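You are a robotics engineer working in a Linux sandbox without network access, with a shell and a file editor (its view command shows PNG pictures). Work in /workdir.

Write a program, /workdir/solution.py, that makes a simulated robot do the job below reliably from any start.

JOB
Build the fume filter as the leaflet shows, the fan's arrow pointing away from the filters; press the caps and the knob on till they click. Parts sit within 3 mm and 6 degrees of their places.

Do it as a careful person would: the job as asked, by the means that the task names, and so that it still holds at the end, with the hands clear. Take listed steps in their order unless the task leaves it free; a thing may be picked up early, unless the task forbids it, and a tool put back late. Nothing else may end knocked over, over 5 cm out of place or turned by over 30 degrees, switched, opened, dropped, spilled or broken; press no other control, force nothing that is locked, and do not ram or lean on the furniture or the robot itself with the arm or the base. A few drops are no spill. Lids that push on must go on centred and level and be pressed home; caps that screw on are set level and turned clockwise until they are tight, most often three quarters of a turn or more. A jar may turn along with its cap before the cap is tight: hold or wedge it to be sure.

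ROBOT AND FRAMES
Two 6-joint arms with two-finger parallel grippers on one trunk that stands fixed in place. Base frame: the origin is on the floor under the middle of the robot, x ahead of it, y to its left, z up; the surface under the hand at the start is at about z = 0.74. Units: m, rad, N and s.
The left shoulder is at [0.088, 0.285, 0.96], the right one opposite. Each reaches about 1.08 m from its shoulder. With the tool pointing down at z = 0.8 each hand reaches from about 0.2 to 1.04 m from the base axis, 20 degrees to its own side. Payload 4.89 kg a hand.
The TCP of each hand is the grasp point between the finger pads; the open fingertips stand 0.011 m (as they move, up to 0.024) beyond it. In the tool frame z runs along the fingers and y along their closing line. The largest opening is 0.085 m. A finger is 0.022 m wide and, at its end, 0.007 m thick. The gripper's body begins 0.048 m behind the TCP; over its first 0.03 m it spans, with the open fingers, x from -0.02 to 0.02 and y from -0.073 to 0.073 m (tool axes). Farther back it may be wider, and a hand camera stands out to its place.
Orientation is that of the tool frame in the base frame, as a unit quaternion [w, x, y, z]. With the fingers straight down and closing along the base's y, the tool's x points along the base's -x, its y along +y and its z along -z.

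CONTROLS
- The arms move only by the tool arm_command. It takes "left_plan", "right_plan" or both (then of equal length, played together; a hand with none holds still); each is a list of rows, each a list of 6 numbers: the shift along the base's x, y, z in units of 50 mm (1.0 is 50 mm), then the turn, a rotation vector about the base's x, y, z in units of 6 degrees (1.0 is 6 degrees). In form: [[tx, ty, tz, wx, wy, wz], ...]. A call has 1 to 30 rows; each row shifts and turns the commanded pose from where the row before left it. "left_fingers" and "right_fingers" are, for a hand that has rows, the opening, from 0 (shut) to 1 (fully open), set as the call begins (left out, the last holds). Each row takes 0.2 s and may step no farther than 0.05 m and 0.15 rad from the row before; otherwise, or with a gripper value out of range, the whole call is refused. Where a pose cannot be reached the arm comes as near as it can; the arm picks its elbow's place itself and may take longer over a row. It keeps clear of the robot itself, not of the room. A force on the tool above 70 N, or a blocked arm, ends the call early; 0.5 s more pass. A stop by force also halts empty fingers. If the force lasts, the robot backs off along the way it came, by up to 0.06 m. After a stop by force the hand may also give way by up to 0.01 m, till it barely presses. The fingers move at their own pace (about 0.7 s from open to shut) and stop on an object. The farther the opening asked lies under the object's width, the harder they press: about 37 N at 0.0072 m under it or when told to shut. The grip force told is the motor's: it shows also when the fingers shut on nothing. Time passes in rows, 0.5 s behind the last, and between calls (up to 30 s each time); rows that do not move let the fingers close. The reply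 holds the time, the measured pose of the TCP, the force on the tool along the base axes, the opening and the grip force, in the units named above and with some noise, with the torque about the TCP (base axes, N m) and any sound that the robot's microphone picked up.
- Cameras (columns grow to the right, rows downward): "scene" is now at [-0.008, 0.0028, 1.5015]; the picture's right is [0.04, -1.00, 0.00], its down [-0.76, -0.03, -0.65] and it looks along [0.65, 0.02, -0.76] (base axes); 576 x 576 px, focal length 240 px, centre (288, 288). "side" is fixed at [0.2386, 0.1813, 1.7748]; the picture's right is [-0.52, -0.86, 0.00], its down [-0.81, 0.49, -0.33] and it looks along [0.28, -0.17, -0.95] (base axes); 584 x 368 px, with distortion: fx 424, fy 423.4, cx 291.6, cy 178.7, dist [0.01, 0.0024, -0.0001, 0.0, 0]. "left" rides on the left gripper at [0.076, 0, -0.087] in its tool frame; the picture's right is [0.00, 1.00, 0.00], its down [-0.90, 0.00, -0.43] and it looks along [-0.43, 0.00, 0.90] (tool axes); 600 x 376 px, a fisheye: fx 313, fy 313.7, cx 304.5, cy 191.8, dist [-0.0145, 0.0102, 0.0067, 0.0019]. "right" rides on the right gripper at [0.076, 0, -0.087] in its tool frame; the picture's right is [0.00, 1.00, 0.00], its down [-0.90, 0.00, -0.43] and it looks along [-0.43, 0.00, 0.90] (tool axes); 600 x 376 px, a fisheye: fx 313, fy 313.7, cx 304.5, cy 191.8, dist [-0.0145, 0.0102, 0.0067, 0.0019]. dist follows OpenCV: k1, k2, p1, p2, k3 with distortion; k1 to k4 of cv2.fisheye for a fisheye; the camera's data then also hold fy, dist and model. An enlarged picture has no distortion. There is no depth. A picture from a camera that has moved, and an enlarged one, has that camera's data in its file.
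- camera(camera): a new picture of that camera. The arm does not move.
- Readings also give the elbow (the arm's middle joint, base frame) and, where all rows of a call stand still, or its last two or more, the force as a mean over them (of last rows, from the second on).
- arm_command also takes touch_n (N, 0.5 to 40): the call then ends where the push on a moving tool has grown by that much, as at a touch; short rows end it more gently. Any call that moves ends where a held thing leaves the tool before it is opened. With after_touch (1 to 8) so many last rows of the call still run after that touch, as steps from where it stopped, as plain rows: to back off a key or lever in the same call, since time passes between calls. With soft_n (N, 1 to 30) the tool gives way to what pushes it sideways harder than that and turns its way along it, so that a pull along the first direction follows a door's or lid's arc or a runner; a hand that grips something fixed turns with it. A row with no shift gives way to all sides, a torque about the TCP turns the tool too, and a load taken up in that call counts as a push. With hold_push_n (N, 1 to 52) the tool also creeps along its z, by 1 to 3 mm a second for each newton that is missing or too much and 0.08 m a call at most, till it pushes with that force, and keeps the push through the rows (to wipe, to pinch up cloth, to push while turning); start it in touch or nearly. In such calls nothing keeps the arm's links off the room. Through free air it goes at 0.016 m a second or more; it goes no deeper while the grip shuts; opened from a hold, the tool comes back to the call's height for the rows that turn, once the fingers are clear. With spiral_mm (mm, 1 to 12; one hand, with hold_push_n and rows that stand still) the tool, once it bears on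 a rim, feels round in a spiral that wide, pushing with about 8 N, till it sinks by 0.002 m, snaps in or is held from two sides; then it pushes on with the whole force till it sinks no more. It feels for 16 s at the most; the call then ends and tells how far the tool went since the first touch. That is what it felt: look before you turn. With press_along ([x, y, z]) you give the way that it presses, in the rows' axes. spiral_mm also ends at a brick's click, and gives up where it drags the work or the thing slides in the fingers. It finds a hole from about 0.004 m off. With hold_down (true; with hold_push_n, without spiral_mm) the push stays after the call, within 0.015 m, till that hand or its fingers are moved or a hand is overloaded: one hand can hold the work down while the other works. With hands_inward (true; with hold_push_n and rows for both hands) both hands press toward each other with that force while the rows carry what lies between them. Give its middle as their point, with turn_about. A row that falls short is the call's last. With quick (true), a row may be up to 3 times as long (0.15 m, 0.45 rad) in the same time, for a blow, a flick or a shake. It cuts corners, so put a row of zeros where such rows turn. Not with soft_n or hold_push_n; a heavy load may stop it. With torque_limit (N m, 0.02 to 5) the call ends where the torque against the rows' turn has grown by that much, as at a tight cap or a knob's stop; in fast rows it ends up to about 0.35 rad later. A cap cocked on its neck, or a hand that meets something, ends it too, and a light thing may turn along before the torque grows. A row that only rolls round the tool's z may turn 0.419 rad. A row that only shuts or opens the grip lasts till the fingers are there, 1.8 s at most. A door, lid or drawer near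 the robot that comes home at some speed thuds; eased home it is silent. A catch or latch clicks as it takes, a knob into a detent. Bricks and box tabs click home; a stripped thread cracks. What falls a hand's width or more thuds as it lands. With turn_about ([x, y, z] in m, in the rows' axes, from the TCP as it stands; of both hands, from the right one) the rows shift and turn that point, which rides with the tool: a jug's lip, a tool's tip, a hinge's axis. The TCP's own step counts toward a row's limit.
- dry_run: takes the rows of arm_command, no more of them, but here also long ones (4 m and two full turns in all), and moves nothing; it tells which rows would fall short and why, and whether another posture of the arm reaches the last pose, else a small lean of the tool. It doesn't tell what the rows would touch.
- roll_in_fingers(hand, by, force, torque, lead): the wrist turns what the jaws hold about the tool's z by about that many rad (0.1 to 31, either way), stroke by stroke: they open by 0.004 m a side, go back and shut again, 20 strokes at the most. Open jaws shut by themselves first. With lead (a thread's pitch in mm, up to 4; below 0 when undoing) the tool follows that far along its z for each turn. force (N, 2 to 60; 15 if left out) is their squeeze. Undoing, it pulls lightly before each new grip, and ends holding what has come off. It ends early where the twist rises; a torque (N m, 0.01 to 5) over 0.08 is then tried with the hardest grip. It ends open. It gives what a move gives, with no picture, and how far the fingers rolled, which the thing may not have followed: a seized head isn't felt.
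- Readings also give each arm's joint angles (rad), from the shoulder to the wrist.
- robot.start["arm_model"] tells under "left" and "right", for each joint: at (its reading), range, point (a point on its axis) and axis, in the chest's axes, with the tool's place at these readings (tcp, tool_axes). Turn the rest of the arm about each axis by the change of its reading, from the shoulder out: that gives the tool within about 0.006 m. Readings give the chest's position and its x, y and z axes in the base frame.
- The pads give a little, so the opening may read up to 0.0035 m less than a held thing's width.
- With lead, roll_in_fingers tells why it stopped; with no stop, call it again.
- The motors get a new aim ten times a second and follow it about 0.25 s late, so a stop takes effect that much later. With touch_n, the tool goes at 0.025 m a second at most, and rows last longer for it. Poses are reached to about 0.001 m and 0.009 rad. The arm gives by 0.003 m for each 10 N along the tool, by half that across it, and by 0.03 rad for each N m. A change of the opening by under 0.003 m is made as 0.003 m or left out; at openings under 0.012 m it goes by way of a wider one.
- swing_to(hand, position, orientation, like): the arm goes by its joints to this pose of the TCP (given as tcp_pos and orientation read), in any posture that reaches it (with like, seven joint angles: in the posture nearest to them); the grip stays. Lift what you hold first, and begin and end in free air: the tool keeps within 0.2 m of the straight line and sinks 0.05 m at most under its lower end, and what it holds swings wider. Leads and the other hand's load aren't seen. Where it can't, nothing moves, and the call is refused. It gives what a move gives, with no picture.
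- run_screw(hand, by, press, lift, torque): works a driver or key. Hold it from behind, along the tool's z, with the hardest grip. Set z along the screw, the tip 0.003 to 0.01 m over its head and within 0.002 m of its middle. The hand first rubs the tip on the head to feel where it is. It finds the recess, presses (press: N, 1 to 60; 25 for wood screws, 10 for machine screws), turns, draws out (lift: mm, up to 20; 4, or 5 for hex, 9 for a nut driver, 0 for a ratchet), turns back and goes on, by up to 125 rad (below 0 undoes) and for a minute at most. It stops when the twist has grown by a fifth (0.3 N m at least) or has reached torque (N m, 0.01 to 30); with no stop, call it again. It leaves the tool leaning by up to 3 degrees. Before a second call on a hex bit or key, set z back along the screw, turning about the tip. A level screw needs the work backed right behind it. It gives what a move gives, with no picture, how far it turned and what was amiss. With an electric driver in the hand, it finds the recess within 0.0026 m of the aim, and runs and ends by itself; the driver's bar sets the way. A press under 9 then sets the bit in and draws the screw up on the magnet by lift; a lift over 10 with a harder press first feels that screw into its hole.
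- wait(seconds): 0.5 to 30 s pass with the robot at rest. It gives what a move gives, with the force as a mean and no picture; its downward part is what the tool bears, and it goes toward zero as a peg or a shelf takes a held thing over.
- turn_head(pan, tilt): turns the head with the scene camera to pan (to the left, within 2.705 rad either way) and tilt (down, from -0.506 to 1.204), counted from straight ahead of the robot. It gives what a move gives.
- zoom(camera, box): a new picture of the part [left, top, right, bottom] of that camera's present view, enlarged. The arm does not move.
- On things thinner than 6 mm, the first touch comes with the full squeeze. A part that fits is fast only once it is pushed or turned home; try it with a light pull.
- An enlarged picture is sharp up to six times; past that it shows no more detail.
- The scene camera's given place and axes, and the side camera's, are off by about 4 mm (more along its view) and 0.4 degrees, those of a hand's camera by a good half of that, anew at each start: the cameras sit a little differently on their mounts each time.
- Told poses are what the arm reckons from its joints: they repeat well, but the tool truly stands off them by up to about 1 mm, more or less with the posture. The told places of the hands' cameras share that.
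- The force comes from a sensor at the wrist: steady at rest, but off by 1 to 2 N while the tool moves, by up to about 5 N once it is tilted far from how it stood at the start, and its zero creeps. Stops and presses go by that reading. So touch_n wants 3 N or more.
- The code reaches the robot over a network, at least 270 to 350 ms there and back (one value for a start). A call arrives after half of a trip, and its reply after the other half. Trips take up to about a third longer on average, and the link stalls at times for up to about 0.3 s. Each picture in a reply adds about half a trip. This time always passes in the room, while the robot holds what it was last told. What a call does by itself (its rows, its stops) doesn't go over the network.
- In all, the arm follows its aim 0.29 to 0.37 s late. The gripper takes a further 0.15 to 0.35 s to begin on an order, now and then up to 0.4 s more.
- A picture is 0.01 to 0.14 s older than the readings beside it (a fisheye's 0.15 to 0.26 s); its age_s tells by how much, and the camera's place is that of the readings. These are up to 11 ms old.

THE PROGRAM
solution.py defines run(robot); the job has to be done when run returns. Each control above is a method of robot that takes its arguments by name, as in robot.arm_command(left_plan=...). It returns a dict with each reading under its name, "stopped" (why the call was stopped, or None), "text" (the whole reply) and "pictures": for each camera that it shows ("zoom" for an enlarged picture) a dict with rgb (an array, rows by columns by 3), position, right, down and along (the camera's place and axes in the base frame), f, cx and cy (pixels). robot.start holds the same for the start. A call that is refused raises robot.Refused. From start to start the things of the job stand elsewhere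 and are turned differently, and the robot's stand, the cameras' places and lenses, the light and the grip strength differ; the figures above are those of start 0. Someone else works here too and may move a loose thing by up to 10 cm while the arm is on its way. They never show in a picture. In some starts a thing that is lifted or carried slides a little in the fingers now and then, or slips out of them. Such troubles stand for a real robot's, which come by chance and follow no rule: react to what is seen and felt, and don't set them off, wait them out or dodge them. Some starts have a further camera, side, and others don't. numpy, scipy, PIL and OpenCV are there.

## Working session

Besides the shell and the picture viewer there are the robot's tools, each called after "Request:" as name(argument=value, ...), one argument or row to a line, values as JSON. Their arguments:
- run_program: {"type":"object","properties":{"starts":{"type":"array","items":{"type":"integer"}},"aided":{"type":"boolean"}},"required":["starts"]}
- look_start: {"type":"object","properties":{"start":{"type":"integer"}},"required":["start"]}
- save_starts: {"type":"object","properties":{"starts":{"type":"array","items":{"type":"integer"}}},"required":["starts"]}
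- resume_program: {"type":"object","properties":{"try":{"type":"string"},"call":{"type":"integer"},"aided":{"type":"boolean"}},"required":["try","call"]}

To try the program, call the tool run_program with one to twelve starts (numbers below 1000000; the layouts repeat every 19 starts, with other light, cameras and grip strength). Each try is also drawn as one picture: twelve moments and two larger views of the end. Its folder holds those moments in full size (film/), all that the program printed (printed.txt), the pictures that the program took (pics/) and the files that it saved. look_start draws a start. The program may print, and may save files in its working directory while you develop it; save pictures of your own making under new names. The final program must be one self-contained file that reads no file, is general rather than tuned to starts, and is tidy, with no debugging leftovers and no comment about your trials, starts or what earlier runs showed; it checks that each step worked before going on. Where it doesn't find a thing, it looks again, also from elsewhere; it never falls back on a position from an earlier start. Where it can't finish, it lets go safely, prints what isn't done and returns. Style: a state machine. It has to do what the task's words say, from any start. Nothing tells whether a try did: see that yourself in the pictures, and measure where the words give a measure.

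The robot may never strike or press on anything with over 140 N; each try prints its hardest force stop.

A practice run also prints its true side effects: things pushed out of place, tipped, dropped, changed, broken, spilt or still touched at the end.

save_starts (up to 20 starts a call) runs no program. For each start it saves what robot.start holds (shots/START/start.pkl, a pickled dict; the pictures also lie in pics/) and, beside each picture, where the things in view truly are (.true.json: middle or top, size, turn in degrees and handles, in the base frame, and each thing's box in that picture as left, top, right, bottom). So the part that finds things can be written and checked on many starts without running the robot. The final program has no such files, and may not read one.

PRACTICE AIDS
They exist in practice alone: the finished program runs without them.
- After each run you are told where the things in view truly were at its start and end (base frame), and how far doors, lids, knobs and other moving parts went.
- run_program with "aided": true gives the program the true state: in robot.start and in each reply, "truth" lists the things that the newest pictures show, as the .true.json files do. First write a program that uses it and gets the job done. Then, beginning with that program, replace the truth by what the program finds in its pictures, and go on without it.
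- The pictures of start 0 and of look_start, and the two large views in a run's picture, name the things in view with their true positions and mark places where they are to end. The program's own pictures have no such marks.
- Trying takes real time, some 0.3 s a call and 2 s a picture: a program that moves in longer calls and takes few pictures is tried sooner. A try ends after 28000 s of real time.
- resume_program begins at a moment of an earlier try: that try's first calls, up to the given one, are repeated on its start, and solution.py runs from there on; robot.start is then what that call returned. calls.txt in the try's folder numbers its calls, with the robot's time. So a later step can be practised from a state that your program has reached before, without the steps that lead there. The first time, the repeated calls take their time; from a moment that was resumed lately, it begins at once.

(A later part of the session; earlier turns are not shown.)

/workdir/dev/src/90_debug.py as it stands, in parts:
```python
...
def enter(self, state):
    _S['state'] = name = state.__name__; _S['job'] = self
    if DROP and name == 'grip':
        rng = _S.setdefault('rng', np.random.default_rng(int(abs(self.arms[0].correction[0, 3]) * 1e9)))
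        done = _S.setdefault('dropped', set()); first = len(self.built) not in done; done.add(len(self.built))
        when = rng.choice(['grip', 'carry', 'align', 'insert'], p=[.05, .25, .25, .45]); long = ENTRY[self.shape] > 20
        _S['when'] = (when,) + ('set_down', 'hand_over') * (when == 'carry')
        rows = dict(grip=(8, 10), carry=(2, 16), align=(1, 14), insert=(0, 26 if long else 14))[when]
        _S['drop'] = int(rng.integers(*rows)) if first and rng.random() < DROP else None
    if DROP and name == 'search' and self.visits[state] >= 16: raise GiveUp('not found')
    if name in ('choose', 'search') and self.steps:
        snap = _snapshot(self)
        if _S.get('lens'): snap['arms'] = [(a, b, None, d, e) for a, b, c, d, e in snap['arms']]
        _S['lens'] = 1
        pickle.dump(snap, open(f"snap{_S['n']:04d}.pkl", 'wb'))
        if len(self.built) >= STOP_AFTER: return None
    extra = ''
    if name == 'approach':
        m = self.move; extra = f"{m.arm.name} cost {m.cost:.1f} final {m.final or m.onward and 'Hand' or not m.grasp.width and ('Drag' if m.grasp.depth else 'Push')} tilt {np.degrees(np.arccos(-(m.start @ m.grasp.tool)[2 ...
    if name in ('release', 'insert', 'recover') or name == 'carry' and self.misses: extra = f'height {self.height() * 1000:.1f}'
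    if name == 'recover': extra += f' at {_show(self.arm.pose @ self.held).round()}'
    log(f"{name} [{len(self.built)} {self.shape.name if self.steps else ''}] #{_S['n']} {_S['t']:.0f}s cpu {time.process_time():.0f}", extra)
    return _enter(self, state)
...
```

```bash
cd /workdir; cp -r dev/src dev/src_033; python3 dev/sum.py 033; grep -c "skim True" runs/033*/log.txt
```

```text
033_start229 19 built #562 1319s cpu110 snaps 5
   14 cap #424: a.94 a.19 l0 snap h1.8 c.77
   15 cap #454: a.90 a.18 l0 snap h0.2 c.65
   16 cap #484: a.83 a.16 l0 slid(0.22>0.78 x-3 z-1 r1) snap h-0.4 c.67
   17 cap #507: SEARCH#507 a.90 a.18 l0 slid(0.51>0.80 x-3 z-0 r1) snap h-0.9 c.78
   18 knob #537: a.92 a.13 r10 snap h0.5 c.66
033_start231 19 built #572 1374s cpu115 snaps 5
   2 post #99: a.85 r0 h0.1 c.74 HIGH0.82
   11 window #335: a.95 r36 slid(0.50>0.64 x-4 z3 r0) h21.1 c.75
   14 cap #425: a.88 a.17 r10 SEARCH#435 a.96 a.18 r10 snap h0.7 c.81
   15 cap #471: a.79 a.16 l0 snap h0.1 c.68
   16 cap #499: a.92 a.18 l0 snap h-1.2 c.71
   17 cap #523: a.88 a.18 l0 snap h0.4 c.74
   18 knob #548: a.08 a.17 l10 snap h0.4 c.72
033_start232 19 built #593 1430s cpu116 snaps 5
   11 window #336: a.94 r0 h21.6 c.69 SEARCH#366
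   14 cap #427: a.82 a.16 l0 snap h0.1 c.65
   15 cap #452: a.84 a.16 l0 slid(0.29>0.84 x4 z1 r0) snap h-0.6 c.70
   16 cap #475: a.89 a.20 l10 snap h-0.8 c.73
   17 cap #503: a.82 a.17 l0 snap h0.2 c.67
   18 knob #533: a.76 a.59 l20> a.72 a.15 r45> a.84 a.12 r10 snap h0.5 c.60
033_start233 19 built #612 1456s cpu127 snaps 5
   9 grille #277: a.92 l10 slid(0.58>0.85 x2 z5 r-2) slid(0.72>0.80 x-1 z3 r0) slid(0.80>0.89 x-3 z11 r2) MISS 96.8 slid(0.46>0.86 x-6 z0 r-9) PUT_BACK#304 SEARCH#311 a.93 l10 slid(0.80>0.89 x-1 z6 r-0) h7.1 c.99
   10 grille #341: a.87 l0 RECOVER#348height 38.1 at [795. 368. 829. -0. 0. 90.] SEARCH#351 a.92 l0 slid(0.80>0.91 x-2 z5 r-1) h-0.1 c.99
   11 window #381: a.95 r0 h21.6 c.69 SEARCH#414
   12 window #421: a.91 r0 slid(0.53>0.63 x-3 z0 r0) h20.5 c.82
   14 cap #478: a.01 a.19 l10 snap h-0.7 c.79
   15 cap #508: a.92 a.18 l0 snap h-0.6 c.76
   16 cap #533: a.82 a.17 l0 snap h-0.6 c.70
   17 cap #557: SEARCH#557 a.85 a.16 l0 snap h-0.3 c.70
   18 knob #587: a.01 a.16 l10 snap h0.6 c.69
033_start234 19 built #570 1413s cpu102 snaps 5
   14 cap #426: a.91 a.18 l20 snap h0.8 c.77
   15 cap #455: a.71 a.16 r10 snap h0.8 c.66
   16 cap #483: a.82 a.16 l0 snap h1.2 c.65
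   17 cap #509: SEARCH#509 a.70 a.14 r0 snap h-0.5 c.70
   18 knob #543: a.93 a.15 r10 snap h0.0 c.64
033_start235 19 built #588 1438s cpu120 snaps 5
   5 filter #183: a.65 l0H HAND_OVER#190 h0.2 c.97
   11 window #360: a.87 r20 h21.0 c.69 SEARCH#392
   14 cap #457: a.88 a.17 r0 snap h0.4 c.73
   15 cap #481: a.00 a.18 l10 snap h1.0 c.76
   16 cap #508: a.97 a.18 l10 snap h0.6 c.79
   17 cap #534: SEARCH#534 a.94 a.17 l0 snap h1.5 c.75
   18 knob #564: a.78 a.13 l10 snap h0.6 c.59
033_start237 19 built #652 1653s cpu170 snaps 5
   1 post #74: a.83 r0 thud RECOVER#83height 123.5 at [ 671. -210. 916. -0. 0. 91.] SEARCH#86 a.85 r0 RECOVER#100height 122.3 at [700. -88. 915. 1. 0. 93.] SEARCH#103 a.83 r0 slid(0.82>0.89 x0 z2 r-0) h0.2 c.79
   3 post #161: a.77 r0H HAND_OVER#169 slid(0.65>0.74 x-1 z1 r-2) h-0.2 c.82
   4 screen #202: a.95 l0 slid(0.73>0.96 x-0 z5 r-0) h-0.1 c.95
   8 fan #304: a.96 l0 slid(0.29>0.94 x2 z7 r-0) h-0.3 c.93
   13 lid #450: a.95 r0 slid(0.45>0.85 x0 z5 r0) slid(0.54>0.92 x-0 z6 r-0) h-0.5 c.94
   14 cap #477: a.90 a.18 l0 snap h-0.3 c.71
   15 cap #504: a.94 a.19 l0 snap h0.5 c.76
   16 cap #530: a.88 a.17 l0 snap h-0.8 c.72
   17 cap #554: a.88 a.14 l45> RECOVER#562height -60.1 at [ 498. 75. 787. -127. 127. -0.] SEARCH#565 a.94 a.19 l0 snap h1.1 c.71
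   18 knob #595: a.89 a.48 l20> a.76 a.16 r45> a.83 a.12 r10 snap h0.6 c.61
033_start239 19 built #577 1346s cpu118 snaps 5
   14 cap #436: a.85 a.16 l0 SEARCH#446 a.94 a.19 l0 snap h0.3 c.77
   15 cap #477: a.91 a.18 l0 snap h0.5 c.75
   16 cap #501: a.84 a.17 l0 snap h1.1 c.71
   17 cap #528: a.96 a.19 l0 snap h0.5 c.82
   18 knob #552: a.06 a.22 l10 snap h-0.1 c.67
033_start242 19 built #553 1292s cpu105 snaps 5
   0 post #0: a.85 r0 slid(0.81>0.88 x0 z2 r-0) h0.4 c.79
   6 cassette #201: a.96 l0 slid(0.60>0.97 x-0 z6 r0) h-0.2 c.98
   8 fan #251: a.95 l0 slid(0.38>0.92 x0 z7 r0) h0.2 c.95
   14 cap #424: a.90 a.17 r10 snap h0.4 c.76
   15 cap #449: a.85 a.17 l0 snap h1.2 c.72
   16 cap #478: a.94 a.17 l10 snap h0.9 c.77
   17 cap #501: a.91 a.19 l0 snap h1.2 c.77
   18 knob #525: a.01 a.17 l0 snap h0.1 c.66
033_start244 19 built #613 1489s cpu127 snaps 5
   14 cap #418: a.83 a.16 l0 a.93 a.18 l0 snap h-0.3 c.70
   15 cap #451: a.00 a.00 SEARCH#453 a.85 a.17 l0 snap h-0.2 c.70
   16 cap #489: a.94 a.19 l0 snap h-1.0 c.76
   17 cap #517: a.91 a.15 l45> a.84 a.68 l0> a.06 a.17 l45> slid(0.79>0.92 x3 z-2 r1) a.89 a.16 l0 snap h1.2 c.70
   18 knob #586: a.81 a.16 l10 snap h-0.2 c.56
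033_start245 19 built #614 1476s cpu144 snaps 5
   5 filter #183: a.98 l10H HAND_OVER#190 h0.0 c.96
   9 grille #299: a.92 l0 slid(0.24>0.72 x-0 z5 r0) h-2.9 c.99
   10 grille #323: a.91 l0 slid(0.23>0.63 x-4 z19 r-6) MISS 97.3 h-3.2 c.74 HIGH0.88 HIGH0.90 PRESS#358 c.99
   14 cap #458: a.94 a.19 l0 snap h-0.1 c.77
   15 cap #486: a.86 a.17 l0 slid(0.31>0.80 x-1 z-4 r0) h2.3 c.67 PRESS#514 snap c.65
   16 cap #522: a.84 a.16 l0 snap h0.0 c.71
   17 cap #549: a.91 a.18 l45> slid(0.43>0.83 x-2 z2 r-6) a.96 a.19 r0 snap h-2.5 c.68
   18 knob #588: a.92 a.13 r10 snap h0.4 c.74
033_start246 19 built #587 1453s cpu113 snaps 5
   2 post #98: a.81 r0 slid(0.50>0.80 x-0 z18 r-0) h0.3 c.78
   7 cassette #227: a.95 l0 slid(0.66>0.98 x0 z5 r-0) h0.1 c.96
   8 fan #253: a.95 l0 RECOVER#271height 25.5 at [816. 35. 817. -0. -0. -88.] c.96
   12 window #360: a.82 r0 slid(0.41>0.71 x1 z4 r2) h17.9 c.81
   14 cap #416: a.90 a.19 l10 snap h-0.0 c.78
   15 cap #442: a.86 a.17 l0 snap h-0.5 c.69
   16 cap #468: a.83 a.17 l0 snap h-1.0 c.67
   17 cap #500: a.01 a.00 SEARCH#502 a.96 a.17 l45> a.03 a.14 l45> a.96 a.18 l0 snap h0.8 c.75
   18 knob #563: a.88 a.14 l10 snap h0.4 c.59
runs/033_start229/log.txt:0
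runs/033_start231/log.txt:0
runs/033_start232/log.txt:2
runs/033_start233/log.txt:1
runs/033_start234/log.txt:0
runs/033_start235/log.txt:0
runs/033_start237/log.txt:2
runs/033_start239/log.txt:0
runs/033_start242/log.txt:0
runs/033_start244/log.txt:4
runs/033_start245/log.txt:0
runs/033_start246/log.txt:1
```

```bash
cd /workdir/dev; cat build.py; for n in 110 120 130 140; do echo $n $(cat src/[0-7]*.py | awk -v n=$n 'length>n' | wc -l); done; python3 -c "import black" ; python3 -c "import yapf"; python3 -c "import autopep8"; python3 -c "import pyflakes"; python3 --version; sed -n 125,228p src/20_vision.py
```

```text
"""build.py [final] [stop=N] [draw=0] [resume=RUNDIR:CALL]"""
import sys,glob,pickle,zlib,base64
o=dict(a.split('=') if '=' in a else (a,1) for a in sys.argv[1:])
s=''.join(open(f).read() for f in sorted(glob.glob('/workdir/dev/src/[0-7]*.py')))
if 'final' not in o:
    res=''
    if 'resume' in o:
        d,n=o['resume'].split(':'); d=glob.glob(f'/workdir/runs/{d}*')[0]
        snap=pickle.load(open(f'{d}/snap{int(n):04d}.pkl','rb')); first=pickle.load(open(sorted(glob.glob(d+'/snap*.pkl'))[0],'rb'))
        snap['arms']=[(a[0],a[1],{k:v for k,v in f[2].items() if k!='rgb'},a[3],a[4]) for a,f in zip(snap['arms'],first['arms'])]
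        res=base64.b64encode(zlib.compress(pickle.dumps(snap))).decode()
    s+=f"\nNOPUSH, DROP, STOP_AFTER, DRAW, RESUME = {o.get('nopush',0)}, {o.get('drop',0)}, {o.get('stop',99)}, {o.get('draw',1)}, {res!r}\n"+open('/workdir/dev/src/90_debug.py').read()
compile(s,'solution.py','exec'); open('/workdir/solution.py','w').write(s); print(len(s.splitlines()),'lines')
110 200
120 102
130 35
140 7
Python 3.13.15
    if not len(points):
        return np.zeros((0, 12)), np.zeros((0, 6)), np.zeros((0, 6)), np.zeros(0)
    pixels, C = picture.project(points), picture.pose
    tangent = picture.project(points + along) - pixels
    normal = unit(tangent)[:, ::-1] * [1, -1]
    normal *= np.sign(((picture.project(points + MM * out) - pixels) * normal).sum(1))[:, None]
    local = apply(inverse(C), points)
    scale = picture.f / local[:, 2]
    pull = np.c_[normal, -(normal * local[:, :2]).sum(1) / local[:, 2]] * scale[:, None]
    J = np.c_[pull @ C[:3, :3].T, np.cross(points - T[:3, 3], pull @ C[:3, :3].T), -pull, -np.cross(local, pull)]
    half = int(min(2.5 * np.linalg.norm(J[:, :6] @ doubt, axis=1).max(), 90)) + 7
    cut = pixels[:, None] + np.arange(-half, half + 1)[:, None] * normal[:, None]
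    rgb = sum(picture.sample(cut + s * tangent[:, None]) for s in np.linspace(-1, 1, 5)) / 5
    light = (rgb / 255) ** 2.2
    slope = gaussian_filter1d(light @ CHANNELS, 1.2, axis=1, order=1)
    strength = np.linalg.norm(slope, axis=2)
    a, b, c = strength[:, :-2], strength[:, 1:-1], strength[:, 2:]
    contrast = strength / (gaussian_filter1d(light.mean(2), 2.0, axis=1) + 0.01) ** 0.8
    contrast *= (slope[..., 0] * shape.edges[keep, 13:14] >= 0) * picture.holds(cut)
    contrast = contrast[:, 1:-1] * (b > a) * (b >= c)
    like = np.pad(picture.matches(gaussian_filter1d(rgb, 1.0, axis=1), shape.edges[keep, 14]), ((0, 0), (3, 3)), "edge")
    leaving = 0.2 + np.maximum(like[:, :-8] - like[:, 8:], 0) * rim[:, None]
    offsets = np.arange(1 - half, half) + np.clip(0.5 * (a - c) / np.minimum(a - 2 * b + c, -1e-9), -0.5, 0.5)
    merit = contrast ** 0.3 * leaving ** 0.6
    best = np.argsort(-merit / (1 + 0.3 * np.abs(offsets) / half), axis=1)[:, :6]
    weights = (1 - 1 / (1 + (contrast / 0.025) ** 2)) * merit / (merit.max(1, keepdims=True) + 1e-9)
    return J, np.take_along_axis(offsets, best, 1), np.take_along_axis(weights, best, 1), scale


def joined(cuts):
    return [np.concatenate(column) for column in zip(*cuts)]


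def search(cuts, doubt):
    """The step within the doubt that puts the most cuts on edges, found by narrowing random draws."""
    J, offsets, weights, _ = (column[::len(cuts[0]) // 500 + 1] for column in cuts)
    J, rng, grid = J[:, :6] @ doubt, np.random.default_rng(0), np.arange(-100, 100.1, 0.5)
    draws = rng.normal(size=(2500, 6)) * 1.2
    for shrink in (0.35, 0.2, 0.12, 0.07, 0.04):
        width = np.hypot(0.8, shrink * np.linalg.norm(J, axis=1))[:, None, None]
        table = (weights[..., None] / (1 + ((grid - offsets[..., None]) / width) ** 2) ** 2).max(1)
        places = np.clip(2 * draws @ J.T + 200.5, 0, 400).astype(int)
        score = table[np.arange(len(J)), places].mean(1) - 0.003 * (draws ** 2).sum(1)
        best = draws[np.argsort(-score)[:40]]
        draws = np.vstack([best, np.repeat(best, 25, axis=0) + rng.normal(size=(1000, 6)) * shrink])
    return doubt @ best[0]


def solve(cuts, expected, width, stiffness, gone):
    """Robust least squares for the step that puts the cuts on their edges; gives it and how well each cut agrees."""
    J, offsets, weights, scale = cuts
    J, rows = J[:, :len(gone)], np.arange(len(J))
    for _ in range(4):
        agree = weights / (1 + ((offsets - expected[:, None]) / np.hypot(1.2, width * scale)[:, None]) ** 2) ** 2
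        best = agree.argmax(1)
        w = agree[rows, best] / np.hypot(0.8, 0.3 * MM * scale) ** 2
        step = np.linalg.solve(J.T @ (J * w[:, None]) + stiffness, J.T @ (w * offsets[rows, best]) - stiffness @ gone)
        expected = J @ step
    return step, agree[rows, best]


def fit(shape, start, pictures, spread, others=(), axes=np.eye(3)):
    """Moves a shape till its edges lie on those of the pictures; gives its pose and the share of edges borne out.

    spread tells how far the start may be off: three shifts in mm and three turns in degrees, along the axes.
    """
    doubt = np.kron(np.eye(2), axes) * np.r_[np.array(spread[:3]) * MM, np.radians(spread[3:])]
    stiffness, T = np.linalg.inv(doubt @ doubt.T), start
    for share, width in ((1, None), (0.3, None), (0.1, 0.8), (0.05, 0.5), (0.02, 0.4)):
        cuts = joined([probe(shape, T, picture, others, doubt * share) for picture in pictures])
        if len(cuts[0]) < 6:
            return start, 0.0
        if width is None:
            T = nudged(T, search(cuts, doubt * share))
        else:
            step, agree = solve(cuts, np.zeros(len(cuts[0])), width * MM, stiffness, difference(T, start))
            T = nudged(T, step)
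    return T, float(agree.mean())


def balance(camera, pictures, T):
    """Takes out the camera's colour cast, and some of its exposure, by the black base at T."""
    points = apply(T, [(x * MM, y * MM, PLATE * MM) for x in range(-88, 89, 8) for y in range(-60, 61, 8)])
    rgb = np.median(np.vstack([picture.sample(picture.project(points)[None])[0][picture.shows(points)] for picture in pictures]), 0)
    camera.gain = camera.gain * np.clip(rgb[1], 54, 72) * np.array([0.985, 1, 1.03]) / rgb


def calibrate(camera, pictures, T, doubt):
    """Fits the camera's mounting together with the base's pose, which is known within doubt (mm, degrees)."""
    seen = [fit(BASE, T, [picture], (5, 5, 3, 0.3, 0.3, 1.5)) for picture in pictures]
    sigma = np.r_[np.array(doubt[:3]) * MM, np.radians(doubt[3:]), [3 * MM] * 3, [0.006] * 3]
    kept = [(picture, own) for picture, (own, support) in zip(pictures, seen) if support > 0.3]
    for width in (1.0, 0.6, 0.4, 0.4) if kept else ():
        cuts = [probe(BASE, own, picture, (), np.zeros((6, 6))) for picture, own in kept]
        ahead = np.concatenate([cut[0][:, :6] @ difference(own, T) for cut, (_, own) in zip(cuts, kept)])
        cuts = joined(cuts)
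        cuts[1] += ahead[:, None]
        gone = np.r_[np.zeros(6), difference(camera.correction, np.eye(4))]
        step, _ = solve(cuts, ahead, width * MM, np.diag(sigma ** -2.0), gone)
        T, camera.correction = nudged(T, step[:6]), camera.correction @ nudged(np.eye(4), step[6:])
        kept = [(picture, T) for picture, _ in kept]
    return T, len(kept)

Traceback (most recent call last):
  File "<string>", line 1, in <module>
    import black
ModuleNotFoundError: No module named 'black'
Traceback (most recent call last):
  File "<string>", line 1, in <module>
    import yapf
ModuleNotFoundError: No module named 'yapf'
Traceback (most recent call last):
  File "<string>", line 1, in <module>
    import autopep8
ModuleNotFoundError: No module named 'autopep8'
Traceback (most recent call last):
  File "<string>", line 1, in <module>
    import pyflakes
ModuleNotFoundError: No module named 'pyflakes'
```

```bash
cd /workdir; sed -i "s/p=\[.05, .25, .25, .45\]/p=[.05, .55, .25, .15]/; s/carry=(2, 16)/carry=(3, 22)/" dev/src/90_debug.py; python3 dev/build.py drop=0.16
```

```text
2242 lines
```

Request:
run_program(
  starts=[247,248,249,251,252,255,257,258,259,260,262,263],
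)

```text
start 247: the program ran to its end; ended at 1375 s after 588 calls; force stops 0; side effects: none; picture: runs/034_start247/film.png
truly, at the start (base frame, m): filter base middle [0.601, 0.023, 0.794], turned -87.0 degrees; slotted post middle [0.577, -0.182, 0.79], turned -98.0 degrees; slotted post middle [0.577, -0.242, 0.79], turned -91.0 degrees; slotted post middle [0.578, -0.302, 0.79], turned -84.0 degrees; slotted post middle [0.579, -0.362, 0.79], turned -77.0 degrees; side window middle [0.636, -0.271, 0.789], turned 1.0 degrees; end grille middle [0.51, 0.232, 0.789], turned -91.0 degrees; side window middle [0.686, -0.271, 0.789], turned 1.0 degrees; end grille middle [0.646, 0.425, 0.789], turned -91.0 degrees; dust screen middle [0.51, 0.292, 0.789], turned -91.0 degrees; pleated filter middle [0.765, 0.355, 0.751], turned 23.0 degrees; carbon cassette middle [0.512, 0.431, 0.789], turned -91.0 degrees; carbon cassette middle [0.645, 0.26, 0.789], turned -91.0 degrees; filter fan middle [0.511, 0.361, 0.789], turned 89.0 degrees; filter lid middle [0.468, -0.273, 0.763], turned -89.0 degrees; rod cap middle [0.58, 0.328, 0.756], turned 14.0 degrees
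truly, at the end (base frame, m): filter base middle [0.601, 0.023, 0.794], turned -87.0 degrees; slotted post middle [0.577, -0.078, 0.793], turned -87.0 degrees; slotted post middle [0.678, -0.073, 0.793], turned -87.0 degrees; slotted post middle [0.668, 0.127, 0.793], turned -87.0 degrees; slotted post middle [0.568, 0.122, 0.793], turned -178.0 degrees; side window middle [0.573, 0.021, 0.792], turned 3.0 degrees; end grille middle [0.628, -0.076, 0.792], turned -87.0 degrees; side window middle [0.673, 0.026, 0.792], turned 3.0 degrees; end grille middle [0.618, 0.124, 0.792], turned -87.0 degrees; dust screen middle [0.619, 0.095, 0.792], turned -87.0 degrees; pleated filter middle [0.621, 0.064, 0.792], turned 93.0 degrees; carbon cassette middle [0.624, -0.004, 0.792], turned -87.0 degrees; carbon cassette middle [0.623, 0.028, 0.792], turned -87.0 degrees; filter fan middle [0.626, -0.04, 0.792], turned -87.0 degrees; filter lid middle [0.623, 0.024, 0.848], turned -87.0 degrees; rod cap middle [0.677, -0.073, 0.847], turned -15.0 degrees
The fume filter is built.
end t=1375 calls=588 pics=145 cpu=132

start 248: the program ran to its end; ended at 2641 s after 663 calls; force stops 0; side effects: none; picture: runs/034_start248/film.png
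truly, at the start (base frame, m): filter base middle [0.736, 0.079, 0.794], turned -4.0 degrees; slotted post middle [0.729, -0.124, 0.79], turned -99.0 degrees; slotted post middle [0.729, -0.184, 0.79], turned -92.0 degrees; slotted post middle [0.729, -0.244, 0.79], turned -85.0 degrees; slotted post middle [0.729, -0.304, 0.79], turned -78.0 degrees; side window middle [0.787, -0.214, 0.789], turned 0.0 degrees; end grille middle [0.657, 0.29, 0.789], turned -91.0 degrees; side window middle [0.837, -0.214, 0.789], turned 0.0 degrees; end grille middle [0.794, 0.484, 0.789], turned -91.0 degrees; dust screen middle [0.657, 0.35, 0.789], turned -91.0 degrees; pleated filter middle [0.831, 0.437, 0.789], turned -91.0 degrees; carbon cassette middle [0.659, 0.49, 0.789], turned -91.0 degrees; carbon cassette middle [0.792, 0.319, 0.789], turned -91.0 degrees; filter fan middle [0.658, 0.42, 0.789], turned 89.0 degrees; filter lid middle [0.602, -0.324, 0.763], turned 98.0 degrees; rod cap middle [0.728, 0.458, 0.756], turned 33.0 degrees
truly, at the end (base frame, m): filter base middle [0.734, 0.08, 0.794], turned -3.0 degrees; slotted post middle [0.838, 0.147, 0.793], turned -94.0 degrees; slotted post middle [0.638, 0.158, 0.793], turned -96.0 degrees; slotted post middle [0.832, 0.047, 0.793], turned -93.0 degrees; slotted post middle [0.633, 0.058, 0.793], turned -97.0 degrees; side window middle [0.652, 0.225, 0.742], turned -55.0 degrees; end grille middle [0.835, 0.097, 0.792], turned 177.0 degrees; side window middle [0.837, -0.214, 0.789], turned 0.0 degrees; end grille middle [0.636, 0.107, 0.792], turned 177.0 degrees; dust screen middle [0.657, 0.108, 0.793], turned 177.0 degrees; pleated filter middle [0.696, 0.105, 0.792], turned 177.0 degrees; carbon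 cassette middle [0.763, 0.101, 0.792], turned 177.0 degrees; carbon cassette middle [0.731, 0.102, 0.792], turned 177.0 degrees; filter fan middle [0.799, 0.098, 0.792], turned -3.0 degrees; filter lid middle [0.602, -0.324, 0.763], turned 98.0 degrees; rod cap middle [0.734, 0.474, 0.756], turned 30.0 degrees
Stopped: no headway with the dust screen.
Not done: dust screen, side window, side window, lid, cap, cap, cap, cap, knob
end t=2641 calls=663 pics=168 cpu=1248

start 249: the program ran to its end; ended at 1521 s after 627 calls; force stops 0; side effects: none; picture: runs/034_start249/film.png
truly, at the start (base frame, m): filter base middle [0.747, -0.013, 0.794], turned -88.0 degrees; slotted post middle [0.751, -0.225, 0.79], turned -103.0 degrees; slotted post middle [0.747, -0.284, 0.79], turned -96.0 degrees; slotted post middle [0.743, -0.344, 0.79], turned -89.0 degrees; slotted post middle [0.739, -0.404, 0.79], turned -82.0 degrees; side window middle [0.803, -0.318, 0.789], turned -4.0 degrees; end grille middle [0.66, 0.175, 0.789], turned -90.0 degrees; side window middle [0.853, -0.322, 0.789], turned -4.0 degrees; end grille middle [0.795, 0.37, 0.789], turned -90.0 degrees; dust screen middle [0.66, 0.235, 0.789], turned -90.0 degrees; pleated filter middle [0.776, 0.326, 0.789], turned 111.0 degrees; carbon cassette middle [0.66, 0.375, 0.789], turned -90.0 degrees; carbon cassette middle [0.795, 0.205, 0.789], turned -90.0 degrees; filter fan middle [0.66, 0.305, 0.789], turned 90.0 degrees; filter lid middle [0.636, -0.307, 0.763], turned -94.0 degrees; rod cap middle [0.57, 0.38, 0.756], turned -90.0 degrees
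truly, at the end (base frame, m): filter base middle [0.747, -0.012, 0.794], turned -88.0 degrees; slotted post middle [0.816, 0.09, 0.793], turned -88.0 degrees; slotted post middle [0.822, -0.11, 0.793], turned -88.0 degrees; slotted post middle [0.722, -0.114, 0.793], turned -178.0 degrees; slotted post middle [0.716, 0.087, 0.793], turned -178.0 degrees; side window middle [0.819, -0.011, 0.792], turned 2.0 degrees; end grille middle [0.767, 0.088, 0.792], turned -88.0 degrees; side window middle [0.719, -0.014, 0.792], turned 2.0 degrees; end grille middle [0.772, -0.112, 0.792], turned -88.0 degrees; dust screen middle [0.767, 0.06, 0.792], turned -88.0 degrees; pleated filter middle [0.768, 0.028, 0.792], turned 92.0 degrees; carbon cassette middle [0.769, -0.039, 0.792], turned -88.0 degrees; carbon cassette middle [0.769, -0.008, 0.792], turned -88.0 degrees; filter fan middle [0.771, -0.076, 0.792], turned -88.0 degrees; filter lid middle [0.77, -0.012, 0.848], turned 92.0 degrees; rod cap middle [0.822, -0.11, 0.847], turned -134.0 degrees
The fume filter is built.
end t=1521 calls=627 pics=157 cpu=139

start 251: the program ran to its end; ended at 1734 s after 684 calls; force stops 0; side effects: none; picture: runs/034_start251/film.png
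truly, at the start (base frame, m): filter base middle [0.697, 0.026, 0.794], turned -86.0 degrees; slotted post middle [0.634, -0.188, 0.79], turned -100.0 degrees; slotted post middle [0.633, -0.248, 0.79], turned -93.0 degrees; slotted post middle [0.632, -0.308, 0.79], turned -86.0 degrees; slotted post middle [0.63, -0.368, 0.79], turned -79.0 degrees; side window middle [0.69, -0.279, 0.789], turned -1.0 degrees; end grille middle [0.56, 0.225, 0.789], turned -90.0 degrees; side window middle [0.74, -0.28, 0.789], turned -1.0 degrees; end grille middle [0.695, 0.42, 0.789], turned -90.0 degrees; dust screen middle [0.56, 0.285, 0.789], turned -90.0 degrees; pleated filter middle [0.667, 0.384, 0.789], turned 86.0 degrees; carbon cassette middle [0.56, 0.425, 0.789], turned -90.0 degrees; carbon cassette middle [0.695, 0.255, 0.789], turned -90.0 degrees; filter fan middle [0.56, 0.355, 0.789], turned 90.0 degrees; filter lid middle [0.522, -0.276, 0.763], turned -91.0 degrees; rod cap middle [0.658, 0.346, 0.756], turned 94.0 degrees
truly, at the end (base frame, m): filter base middle [0.698, 0.027, 0.794], turned -86.0 degrees; slotted post middle [0.664, 0.124, 0.793], turned -86.0 degrees; slotted post middle [0.763, 0.13, 0.793], turned -86.0 degrees; slotted post middle [0.776, -0.069, 0.793], turned -87.0 degrees; slotted post middle [0.676, -0.075, 0.793], turned -83.0 degrees; side window middle [0.67, 0.024, 0.792], turned 4.0 degrees; end grille middle [0.726, -0.072, 0.792], turned -87.0 degrees; side window middle [0.77, 0.03, 0.792], turned 4.0 degrees; end grille middle [0.714, 0.127, 0.792], turned -86.0 degrees; dust screen middle [0.715, 0.099, 0.792], turned -86.0 degrees; pleated filter middle [0.717, 0.067, 0.792], turned 93.0 degrees; carbon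 cassette middle [0.721, 0.001, 0.792], turned -87.0 degrees; carbon cassette middle [0.719, 0.032, 0.792], turned -86.0 degrees; filter fan middle [0.724, -0.036, 0.792], turned -87.0 degrees; filter lid middle [0.72, 0.027, 0.848], turned -86.0 degrees; rod cap middle [0.663, 0.125, 0.847], turned 3.0 degrees
The fume filter is built.
end t=1734 calls=684 pics=166 cpu=152

start 252: the program ran to its end; ended at 1541 s after 628 calls; force stops 0; side effects: none; picture: runs/034_start252/film.png
truly, at the start (base frame, m): filter base middle [0.753, -0.003, 0.794], turned -171.0 degrees; slotted post middle [0.747, -0.228, 0.79], turned -98.0 degrees; slotted post middle [0.747, -0.288, 0.79], turned -91.0 degrees; slotted post middle [0.748, -0.348, 0.79], turned -84.0 degrees; slotted post middle [0.748, -0.408, 0.79], turned -77.0 degrees; side window middle [0.805, -0.317, 0.789], turned 1.0 degrees; end grille middle [0.66, 0.175, 0.789], turned -90.0 degrees; side window middle [0.855, -0.317, 0.789], turned 1.0 degrees; end grille middle [0.795, 0.37, 0.789], turned -90.0 degrees; dust screen middle [0.66, 0.235, 0.789], turned -90.0 degrees; pleated filter middle [0.874, 0.305, 0.788], turned 71.0 degrees; carbon cassette middle [0.66, 0.375, 0.789], turned -90.0 degrees; carbon cassette middle [0.795, 0.205, 0.789], turned -90.0 degrees; filter fan middle [0.66, 0.305, 0.789], turned 90.0 degrees; filter lid middle [0.638, -0.375, 0.763], turned -90.0 degrees; rod cap middle [0.728, 0.378, 0.756], turned 51.0 degrees
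truly, at the end (base frame, m): filter base middle [0.753, -0.003, 0.794], turned -171.0 degrees; slotted post middle [0.666, -0.089, 0.793], turned -81.0 degrees; slotted post middle [0.863, -0.058, 0.793], turned -81.0 degrees; slotted post middle [0.847, 0.041, 0.793], turned -81.0 degrees; slotted post middle [0.65, 0.009, 0.793], turned -81.0 degrees; side window middle [0.764, -0.074, 0.792], turned 99.0 degrees; end grille middle [0.658, -0.04, 0.792], turned -171.0 degrees; side window middle [0.748, 0.025, 0.792], turned 99.0 degrees; end grille middle [0.856, -0.008, 0.792], turned -171.0 degrees; dust screen middle [0.827, -0.013, 0.792], turned -171.0 degrees; pleated filter middle [0.796, -0.018, 0.792], turned 9.0 degrees; carbon cassette middle [0.729, -0.028, 0.792], turned -171.0 degrees; carbon cassette middle [0.761, -0.024, 0.792], turned -171.0 degrees; filter fan middle [0.694, -0.035, 0.792], turned -171.0 degrees; filter lid middle [0.757, -0.024, 0.848], turned 9.0 degrees; rod cap middle [0.665, -0.089, 0.847], turned 65.0 degrees
The fume filter is built.
end t=1540 calls=628 pics=159 cpu=165

start 255: the program ran to its end; ended at 1329 s after 579 calls; force stops 0; side effects: none; picture: runs/034_start255/film.png
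truly, at the start (base frame, m): filter base middle [0.683, 0.015, 0.794], turned -94.0 degrees; slotted post middle [0.693, -0.187, 0.79], turned -102.0 degrees; slotted post middle [0.689, -0.246, 0.79], turned -95.0 degrees; slotted post middle [0.686, -0.306, 0.79], turned -88.0 degrees; slotted post middle [0.682, -0.366, 0.79], turned -81.0 degrees; side window middle [0.745, -0.28, 0.789], turned -3.0 degrees; end grille middle [0.618, 0.237, 0.789], turned -86.0 degrees; side window middle [0.795, -0.283, 0.789], turned -3.0 degrees; end grille middle [0.74, 0.44, 0.789], turned -86.0 degrees; dust screen middle [0.614, 0.296, 0.789], turned -86.0 degrees; pleated filter middle [0.807, 0.342, 0.789], turned -41.0 degrees; carbon cassette middle [0.605, 0.436, 0.789], turned -86.0 degrees; carbon cassette middle [0.75, 0.275, 0.789], turned -86.0 degrees; filter fan middle [0.521, 0.363, 0.789], turned -37.0 degrees; filter lid middle [0.556, -0.353, 0.763], turned 73.0 degrees; rod cap middle [0.697, 0.398, 0.756], turned 147.0 degrees
truly, at the end (base frame, m): filter base middle [0.683, 0.015, 0.794], turned -94.0 degrees; slotted post middle [0.649, -0.083, 0.793], turned -93.0 degrees; slotted post middle [0.749, -0.09, 0.793], turned -94.0 degrees; slotted post middle [0.761, 0.11, 0.793], turned -94.0 degrees; slotted post middle [0.661, 0.116, 0.793], turned -92.0 degrees; side window middle [0.755, 0.01, 0.792], turned -3.0 degrees; end grille middle [0.712, 0.113, 0.792], turned -94.0 degrees; side window middle [0.655, 0.016, 0.792], turned -4.0 degrees; end grille middle [0.7, -0.087, 0.792], turned -94.0 degrees; dust screen middle [0.709, 0.085, 0.792], turned -93.0 degrees; pleated filter middle [0.707, 0.053, 0.792], turned -93.0 degrees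; carbon cassette middle [0.703, -0.014, 0.792], turned -94.0 degrees; carbon cassette middle [0.705, 0.018, 0.792], turned -93.0 degrees; filter fan middle [0.701, -0.05, 0.792], turned -94.0 degrees; filter lid middle [0.705, 0.013, 0.848], turned 87.0 degrees; rod cap middle [0.761, 0.11, 0.847], turned 127.0 degrees
The fume filter is built.
end t=1329 calls=579 pics=145 cpu=123

start 257: the program ran to its end; ended at 1337 s after 555 calls; force stops 0; side effects: none; picture: runs/034_start257/film.png
truly, at the start (base frame, m): filter base middle [0.683, 0.046, 0.794], turned -89.0 degrees; slotted post middle [0.691, -0.188, 0.79], turned -98.0 degrees; slotted post middle [0.692, -0.248, 0.79], turned -91.0 degrees; slotted post middle [0.693, -0.308, 0.79], turned -84.0 degrees; slotted post middle [0.695, -0.368, 0.79], turned -77.0 degrees; side window middle [0.751, -0.277, 0.789], turned 1.0 degrees; end grille middle [0.61, 0.225, 0.789], turned -90.0 degrees; side window middle [0.801, -0.275, 0.789], turned 1.0 degrees; end grille middle [0.745, 0.42, 0.789], turned -90.0 degrees; dust screen middle [0.61, 0.285, 0.789], turned -90.0 degrees; pleated filter middle [0.835, 0.368, 0.786], turned -109.0 degrees; carbon cassette middle [0.61, 0.425, 0.789], turned -90.0 degrees; carbon cassette middle [0.745, 0.255, 0.789], turned -90.0 degrees; filter fan middle [0.61, 0.355, 0.789], turned 90.0 degrees; filter lid middle [0.583, -0.28, 0.763], turned -89.0 degrees; rod cap middle [0.54, 0.367, 0.756], turned -171.0 degrees
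truly, at the end (base frame, m): filter base middle [0.683, 0.047, 0.794], turned -90.0 degrees; slotted post middle [0.656, -0.053, 0.793], turned -90.0 degrees; slotted post middle [0.756, -0.053, 0.793], turned -89.0 degrees; slotted post middle [0.754, 0.147, 0.793], turned -90.0 degrees; slotted post middle [0.654, 0.146, 0.793], turned -90.0 degrees; side window middle [0.655, 0.046, 0.792], turned -180.0 degrees; end grille middle [0.706, -0.053, 0.792], turned -90.0 degrees; side window middle [0.755, 0.047, 0.792], turned -180.0 degrees; end grille middle [0.705, 0.147, 0.792], turned -90.0 degrees; dust screen middle [0.704, 0.118, 0.792], turned -89.0 degrees; pleated filter middle [0.705, 0.086, 0.792], turned -90.0 degrees; carbon cassette middle [0.705, 0.019, 0.792], turned -90.0 degrees; carbon cassette middle [0.705, 0.051, 0.792], turned -90.0 degrees; filter fan middle [0.706, -0.017, 0.792], turned -90.0 degrees; filter lid middle [0.705, 0.047, 0.848], turned 90.0 degrees; rod cap middle [0.754, 0.147, 0.847], turned 159.0 degrees
The fume filter is built.
end t=1337 calls=555 pics=139 cpu=109

start 258: the program ran to its end; ended at 1374 s after 569 calls; force stops 0; side effects: none; picture: runs/034_start258/film.png
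truly, at the start (base frame, m): filter base middle [0.629, 0.027, 0.794], turned 85.0 degrees; slotted post middle [0.648, -0.181, 0.79], turned -100.0 degrees; slotted post middle [0.647, -0.241, 0.79], turned -93.0 degrees; slotted post middle [0.645, -0.301, 0.79], turned -86.0 degrees; slotted post middle [0.644, -0.361, 0.79], turned -79.0 degrees; side window middle [0.704, -0.273, 0.789], turned -1.0 degrees; end grille middle [0.56, 0.225, 0.789], turned -90.0 degrees; side window middle [0.754, -0.274, 0.789], turned -1.0 degrees; end grille middle [0.695, 0.42, 0.789], turned -90.0 degrees; dust screen middle [0.56, 0.285, 0.789], turned -90.0 degrees; pleated filter middle [0.759, 0.356, 0.789], turned -116.0 degrees; carbon cassette middle [0.56, 0.425, 0.789], turned -90.0 degrees; carbon cassette middle [0.695, 0.255, 0.789], turned -90.0 degrees; filter fan middle [0.56, 0.355, 0.789], turned 90.0 degrees; filter lid middle [0.536, -0.269, 0.763], turned -91.0 degrees; rod cap middle [0.483, 0.363, 0.756], turned 165.0 degrees
truly, at the end (base frame, m): filter base middle [0.63, 0.027, 0.794], turned 85.0 degrees; slotted post middle [0.549, -0.066, 0.793], turned -95.0 degrees; slotted post middle [0.649, -0.075, 0.793], turned -97.0 degrees; slotted post middle [0.666, 0.124, 0.793], turned -95.0 degrees; slotted post middle [0.567, 0.133, 0.793], turned -95.0 degrees; side window middle [0.658, 0.024, 0.792], turned -5.0 degrees; end grille middle [0.617, 0.129, 0.792], turned -95.0 degrees; side window middle [0.558, 0.033, 0.792], turned -5.0 degrees; end grille middle [0.6, -0.07, 0.792], turned -95.0 degrees; dust screen middle [0.602, -0.042, 0.792], turned -95.0 degrees; pleated filter middle [0.605, -0.011, 0.792], turned -95.0 degrees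; carbon cassette middle [0.611, 0.056, 0.792], turned -95.0 degrees; carbon cassette middle [0.607, 0.025, 0.792], turned -95.0 degrees; filter fan middle [0.614, 0.093, 0.792], turned 85.0 degrees; filter lid middle [0.608, 0.029, 0.848], turned -95.0 degrees; rod cap middle [0.649, -0.075, 0.847], turned -169.0 degrees
The fume filter is built.
end t=1374 calls=569 pics=138 cpu=111

start 259: the program ran to its end; ended at 1422 s after 585 calls; force stops 0; side effects: none; picture: runs/034_start259/film.png
truly, at the start (base frame, m): filter base middle [0.627, 0.048, 0.794], turned -90.0 degrees; slotted post middle [0.627, -0.165, 0.79], turned -99.0 degrees; slotted post middle [0.627, -0.225, 0.79], turned -92.0 degrees; slotted post middle [0.627, -0.285, 0.79], turned -85.0 degrees; slotted post middle [0.627, -0.345, 0.79], turned -78.0 degrees; side window middle [0.685, -0.255, 0.789], turned 0.0 degrees; end grille middle [0.56, 0.225, 0.789], turned -90.0 degrees; side window middle [0.735, -0.255, 0.789], turned 0.0 degrees; end grille middle [0.695, 0.42, 0.789], turned -90.0 degrees; dust screen middle [0.56, 0.285, 0.789], turned -90.0 degrees; pleated filter middle [0.454, 0.358, 0.789], turned -2.0 degrees; carbon cassette middle [0.56, 0.425, 0.789], turned -90.0 degrees; carbon cassette middle [0.695, 0.255, 0.789], turned -90.0 degrees; filter fan middle [0.56, 0.355, 0.789], turned 90.0 degrees; filter lid middle [0.508, -0.371, 0.763], turned 105.0 degrees; rod cap middle [0.466, 0.458, 0.756], turned 141.0 degrees
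truly, at the end (base frame, m): filter base middle [0.627, 0.048, 0.794], turned -90.0 degrees; slotted post middle [0.599, 0.148, 0.793], turned -90.0 degrees; slotted post middle [0.699, 0.148, 0.793], turned -89.0 degrees; slotted post middle [0.699, -0.052, 0.793], turned -90.0 degrees; slotted post middle [0.599, -0.052, 0.793], turned -91.0 degrees; side window middle [0.7, 0.047, 0.792], turned 0.0 degrees; end grille middle [0.649, -0.052, 0.792], turned -90.0 degrees; side window middle [0.599, 0.048, 0.792], turned 0.0 degrees; end grille middle [0.649, 0.147, 0.792], turned -90.0 degrees; dust screen middle [0.65, 0.119, 0.792], turned -90.0 degrees; pleated filter middle [0.649, 0.087, 0.792], turned -90.0 degrees; carbon cassette middle [0.649, 0.02, 0.792], turned -90.0 degrees; carbon cassette middle [0.649, 0.052, 0.792], turned -90.0 degrees; filter fan middle [0.65, -0.016, 0.792], turned -90.0 degrees; filter lid middle [0.65, 0.048, 0.848], turned -90.0 degrees; rod cap middle [0.699, 0.148, 0.847], turned 82.0 degrees
The fume filter is built.
end t=1421 calls=585 pics=149 cpu=126

start 260: the program ran to its end; ended at 3145 s after 1089 calls; force stops 0; side effects: none; picture: runs/034_start260/film.png
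truly, at the start (base frame, m): filter base middle [0.675, -0.043, 0.794], turned -93.0 degrees; slotted post middle [0.634, -0.235, 0.79], turned -99.0 degrees; slotted post middle [0.634, -0.295, 0.79], turned -92.0 degrees; slotted post middle [0.635, -0.355, 0.79], turned -85.0 degrees; slotted post middle [0.635, -0.415, 0.79], turned -78.0 degrees; side window middle [0.693, -0.324, 0.789], turned 0.0 degrees; end grille middle [0.56, 0.175, 0.789], turned -90.0 degrees; side window middle [0.743, -0.324, 0.789], turned 0.0 degrees; end grille middle [0.695, 0.37, 0.789], turned -90.0 degrees; dust screen middle [0.56, 0.235, 0.789], turned -90.0 degrees; pleated filter middle [0.764, 0.326, 0.789], turned 88.0 degrees; carbon cassette middle [0.56, 0.375, 0.789], turned -90.0 degrees; carbon cassette middle [0.695, 0.205, 0.789], turned -90.0 degrees; filter fan middle [0.56, 0.305, 0.789], turned 90.0 degrees; filter lid middle [0.49, -0.342, 0.763], turned 103.0 degrees; rod cap middle [0.557, 0.263, 0.756], turned -166.0 degrees
truly, at the end (base frame, m): filter base middle [0.675, -0.044, 0.794], turned -94.0 degrees; slotted post middle [0.64, -0.141, 0.793], turned -3.0 degrees; slotted post middle [0.754, 0.051, 0.793], turned -4.0 degrees; slotted post middle [0.74, -0.149, 0.793], turned -94.0 degrees; slotted post middle [0.654, 0.058, 0.793], turned -94.0 degrees; side window middle [0.747, -0.05, 0.792], turned 176.0 degrees; end grille middle [0.689, -0.145, 0.792], turned -94.0 degrees; side window middle [0.647, -0.043, 0.792], turned 176.0 degrees; end grille middle [0.704, 0.055, 0.792], turned -93.0 degrees; dust screen middle [0.702, 0.026, 0.792], turned -94.0 degrees; pleated filter middle [0.699, -0.006, 0.792], turned 86.0 degrees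; carbon cassette middle [0.695, -0.073, 0.792], turned -94.0 degrees; carbon cassette middle [0.698, -0.041, 0.792], turned -94.0 degrees; filter fan middle [0.693, -0.109, 0.792], turned -94.0 degrees; filter lid middle [0.697, -0.046, 0.848], turned -94.0 degrees; rod cap middle [0.74, -0.148, 0.847], turned -109.0 degrees
The fume filter is built.
end t=3145 calls=1089 pics=263 cpu=647

start 262: the program ran to its end; ended at 1970 s after 741 calls; force stops 0; side effects: none; picture: runs/034_start262/film.png
truly, at the start (base frame, m): filter base middle [0.698, 0.094, 0.794], turned -97.0 degrees; slotted post middle [0.649, -0.13, 0.79], turned -101.0 degrees; slotted post middle [0.646, -0.19, 0.79], turned -94.0 degrees; slotted post middle [0.644, -0.25, 0.79], turned -87.0 degrees; slotted post middle [0.641, -0.31, 0.79], turned -80.0 degrees; side window middle [0.703, -0.223, 0.789], turned -2.0 degrees; end grille middle [0.56, 0.275, 0.789], turned -90.0 degrees; side window middle [0.753, -0.225, 0.789], turned -2.0 degrees; end grille middle [0.695, 0.47, 0.789], turned -90.0 degrees; dust screen middle [0.56, 0.335, 0.789], turned -90.0 degrees; pleated filter middle [0.695, 0.39, 0.789], turned -90.0 degrees; carbon cassette middle [0.56, 0.475, 0.789], turned -90.0 degrees; carbon cassette middle [0.695, 0.305, 0.789], turned -90.0 degrees; filter fan middle [0.56, 0.405, 0.789], turned 90.0 degrees; filter lid middle [0.516, -0.303, 0.763], turned -104.0 degrees; rod cap middle [0.64, 0.504, 0.756], turned 169.0 degrees
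truly, at the end (base frame, m): filter base middle [0.698, 0.092, 0.794], turned -97.0 degrees; slotted post middle [0.782, 0.183, 0.793], turned -98.0 degrees; slotted post middle [0.657, -0.003, 0.793], turned -98.0 degrees; slotted post middle [0.756, -0.016, 0.793], turned -98.0 degrees; slotted post middle [0.682, 0.195, 0.793], turned -8.0 degrees; side window middle [0.769, 0.084, 0.792], turned -7.0 degrees; end grille middle [0.733, 0.189, 0.792], turned -97.0 degrees; side window middle [0.67, 0.095, 0.792], turned -7.0 degrees; end grille middle [0.707, -0.01, 0.792], turned -97.0 degrees; dust screen middle [0.728, 0.161, 0.792], turned -97.0 degrees; pleated filter middle [0.725, 0.129, 0.792], turned -97.0 degrees; carbon cassette middle [0.72, 0.094, 0.792], turned -97.0 degrees; carbon cassette middle [0.716, 0.062, 0.792], turned -97.0 degrees; filter fan middle [0.711, 0.026, 0.792], turned -98.0 degrees; filter lid middle [0.719, 0.09, 0.848], turned -97.0 degrees; rod cap middle [0.683, 0.195, 0.847], turned 139.0 degrees
The fume filter is built.
end t=1970 calls=741 pics=184 cpu=272

start 263: the program ran to its end; ended at 1512 s after 627 calls; force stops 0; side effects: none; picture: runs/034_start263/film.png
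truly, at the start (base frame, m): filter base middle [0.7, 0.014, 0.794], turned 7.0 degrees; slotted post middle [0.687, -0.173, 0.79], turned -92.0 degrees; slotted post middle [0.694, -0.233, 0.79], turned -85.0 degrees; slotted post middle [0.701, -0.292, 0.79], turned -78.0 degrees; slotted post middle [0.708, -0.352, 0.79], turned -71.0 degrees; side window middle [0.755, -0.256, 0.789], turned 7.0 degrees; end grille middle [0.61, 0.225, 0.789], turned -90.0 degrees; side window middle [0.805, -0.25, 0.789], turned 7.0 degrees; end grille middle [0.745, 0.42, 0.789], turned -90.0 degrees; dust screen middle [0.61, 0.285, 0.789], turned -90.0 degrees; pleated filter middle [0.826, 0.36, 0.788], turned 60.0 degrees; carbon cassette middle [0.61, 0.425, 0.789], turned -90.0 degrees; carbon cassette middle [0.745, 0.255, 0.789], turned -90.0 degrees; filter fan middle [0.61, 0.355, 0.789], turned 90.0 degrees; filter lid middle [0.588, -0.275, 0.763], turned -83.0 degrees; rod cap middle [0.531, 0.346, 0.756], turned -134.0 degrees
truly, at the end (base frame, m): filter base middle [0.7, 0.014, 0.794], turned 7.0 degrees; slotted post middle [0.605, -0.026, 0.793], turned -82.0 degrees; slotted post middle [0.803, -0.001, 0.793], turned -83.0 degrees; slotted post middle [0.79, 0.098, 0.793], turned -83.0 degrees; slotted post middle [0.592, 0.072, 0.793], turned -83.0 degrees; side window middle [0.704, -0.014, 0.792], turned 97.0 degrees; end grille middle [0.797, 0.048, 0.792], turned -173.0 degrees; side window middle [0.692, 0.085, 0.792], turned 98.0 degrees; end grille middle [0.598, 0.023, 0.792], turned -172.0 degrees; dust screen middle [0.627, 0.026, 0.792], turned -173.0 degrees; pleated filter middle [0.659, 0.031, 0.792], turned 8.0 degrees; carbon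 cassette middle [0.725, 0.04, 0.792], turned -172.0 degrees; carbon cassette middle [0.693, 0.036, 0.792], turned -172.0 degrees; filter fan middle [0.761, 0.044, 0.792], turned 7.0 degrees; filter lid middle [0.698, 0.035, 0.848], turned 7.0 degrees; rod cap middle [0.605, -0.027, 0.847], turned 173.0 degrees
The fume filter is built.
end t=1512 calls=627 pics=148 cpu=137
```

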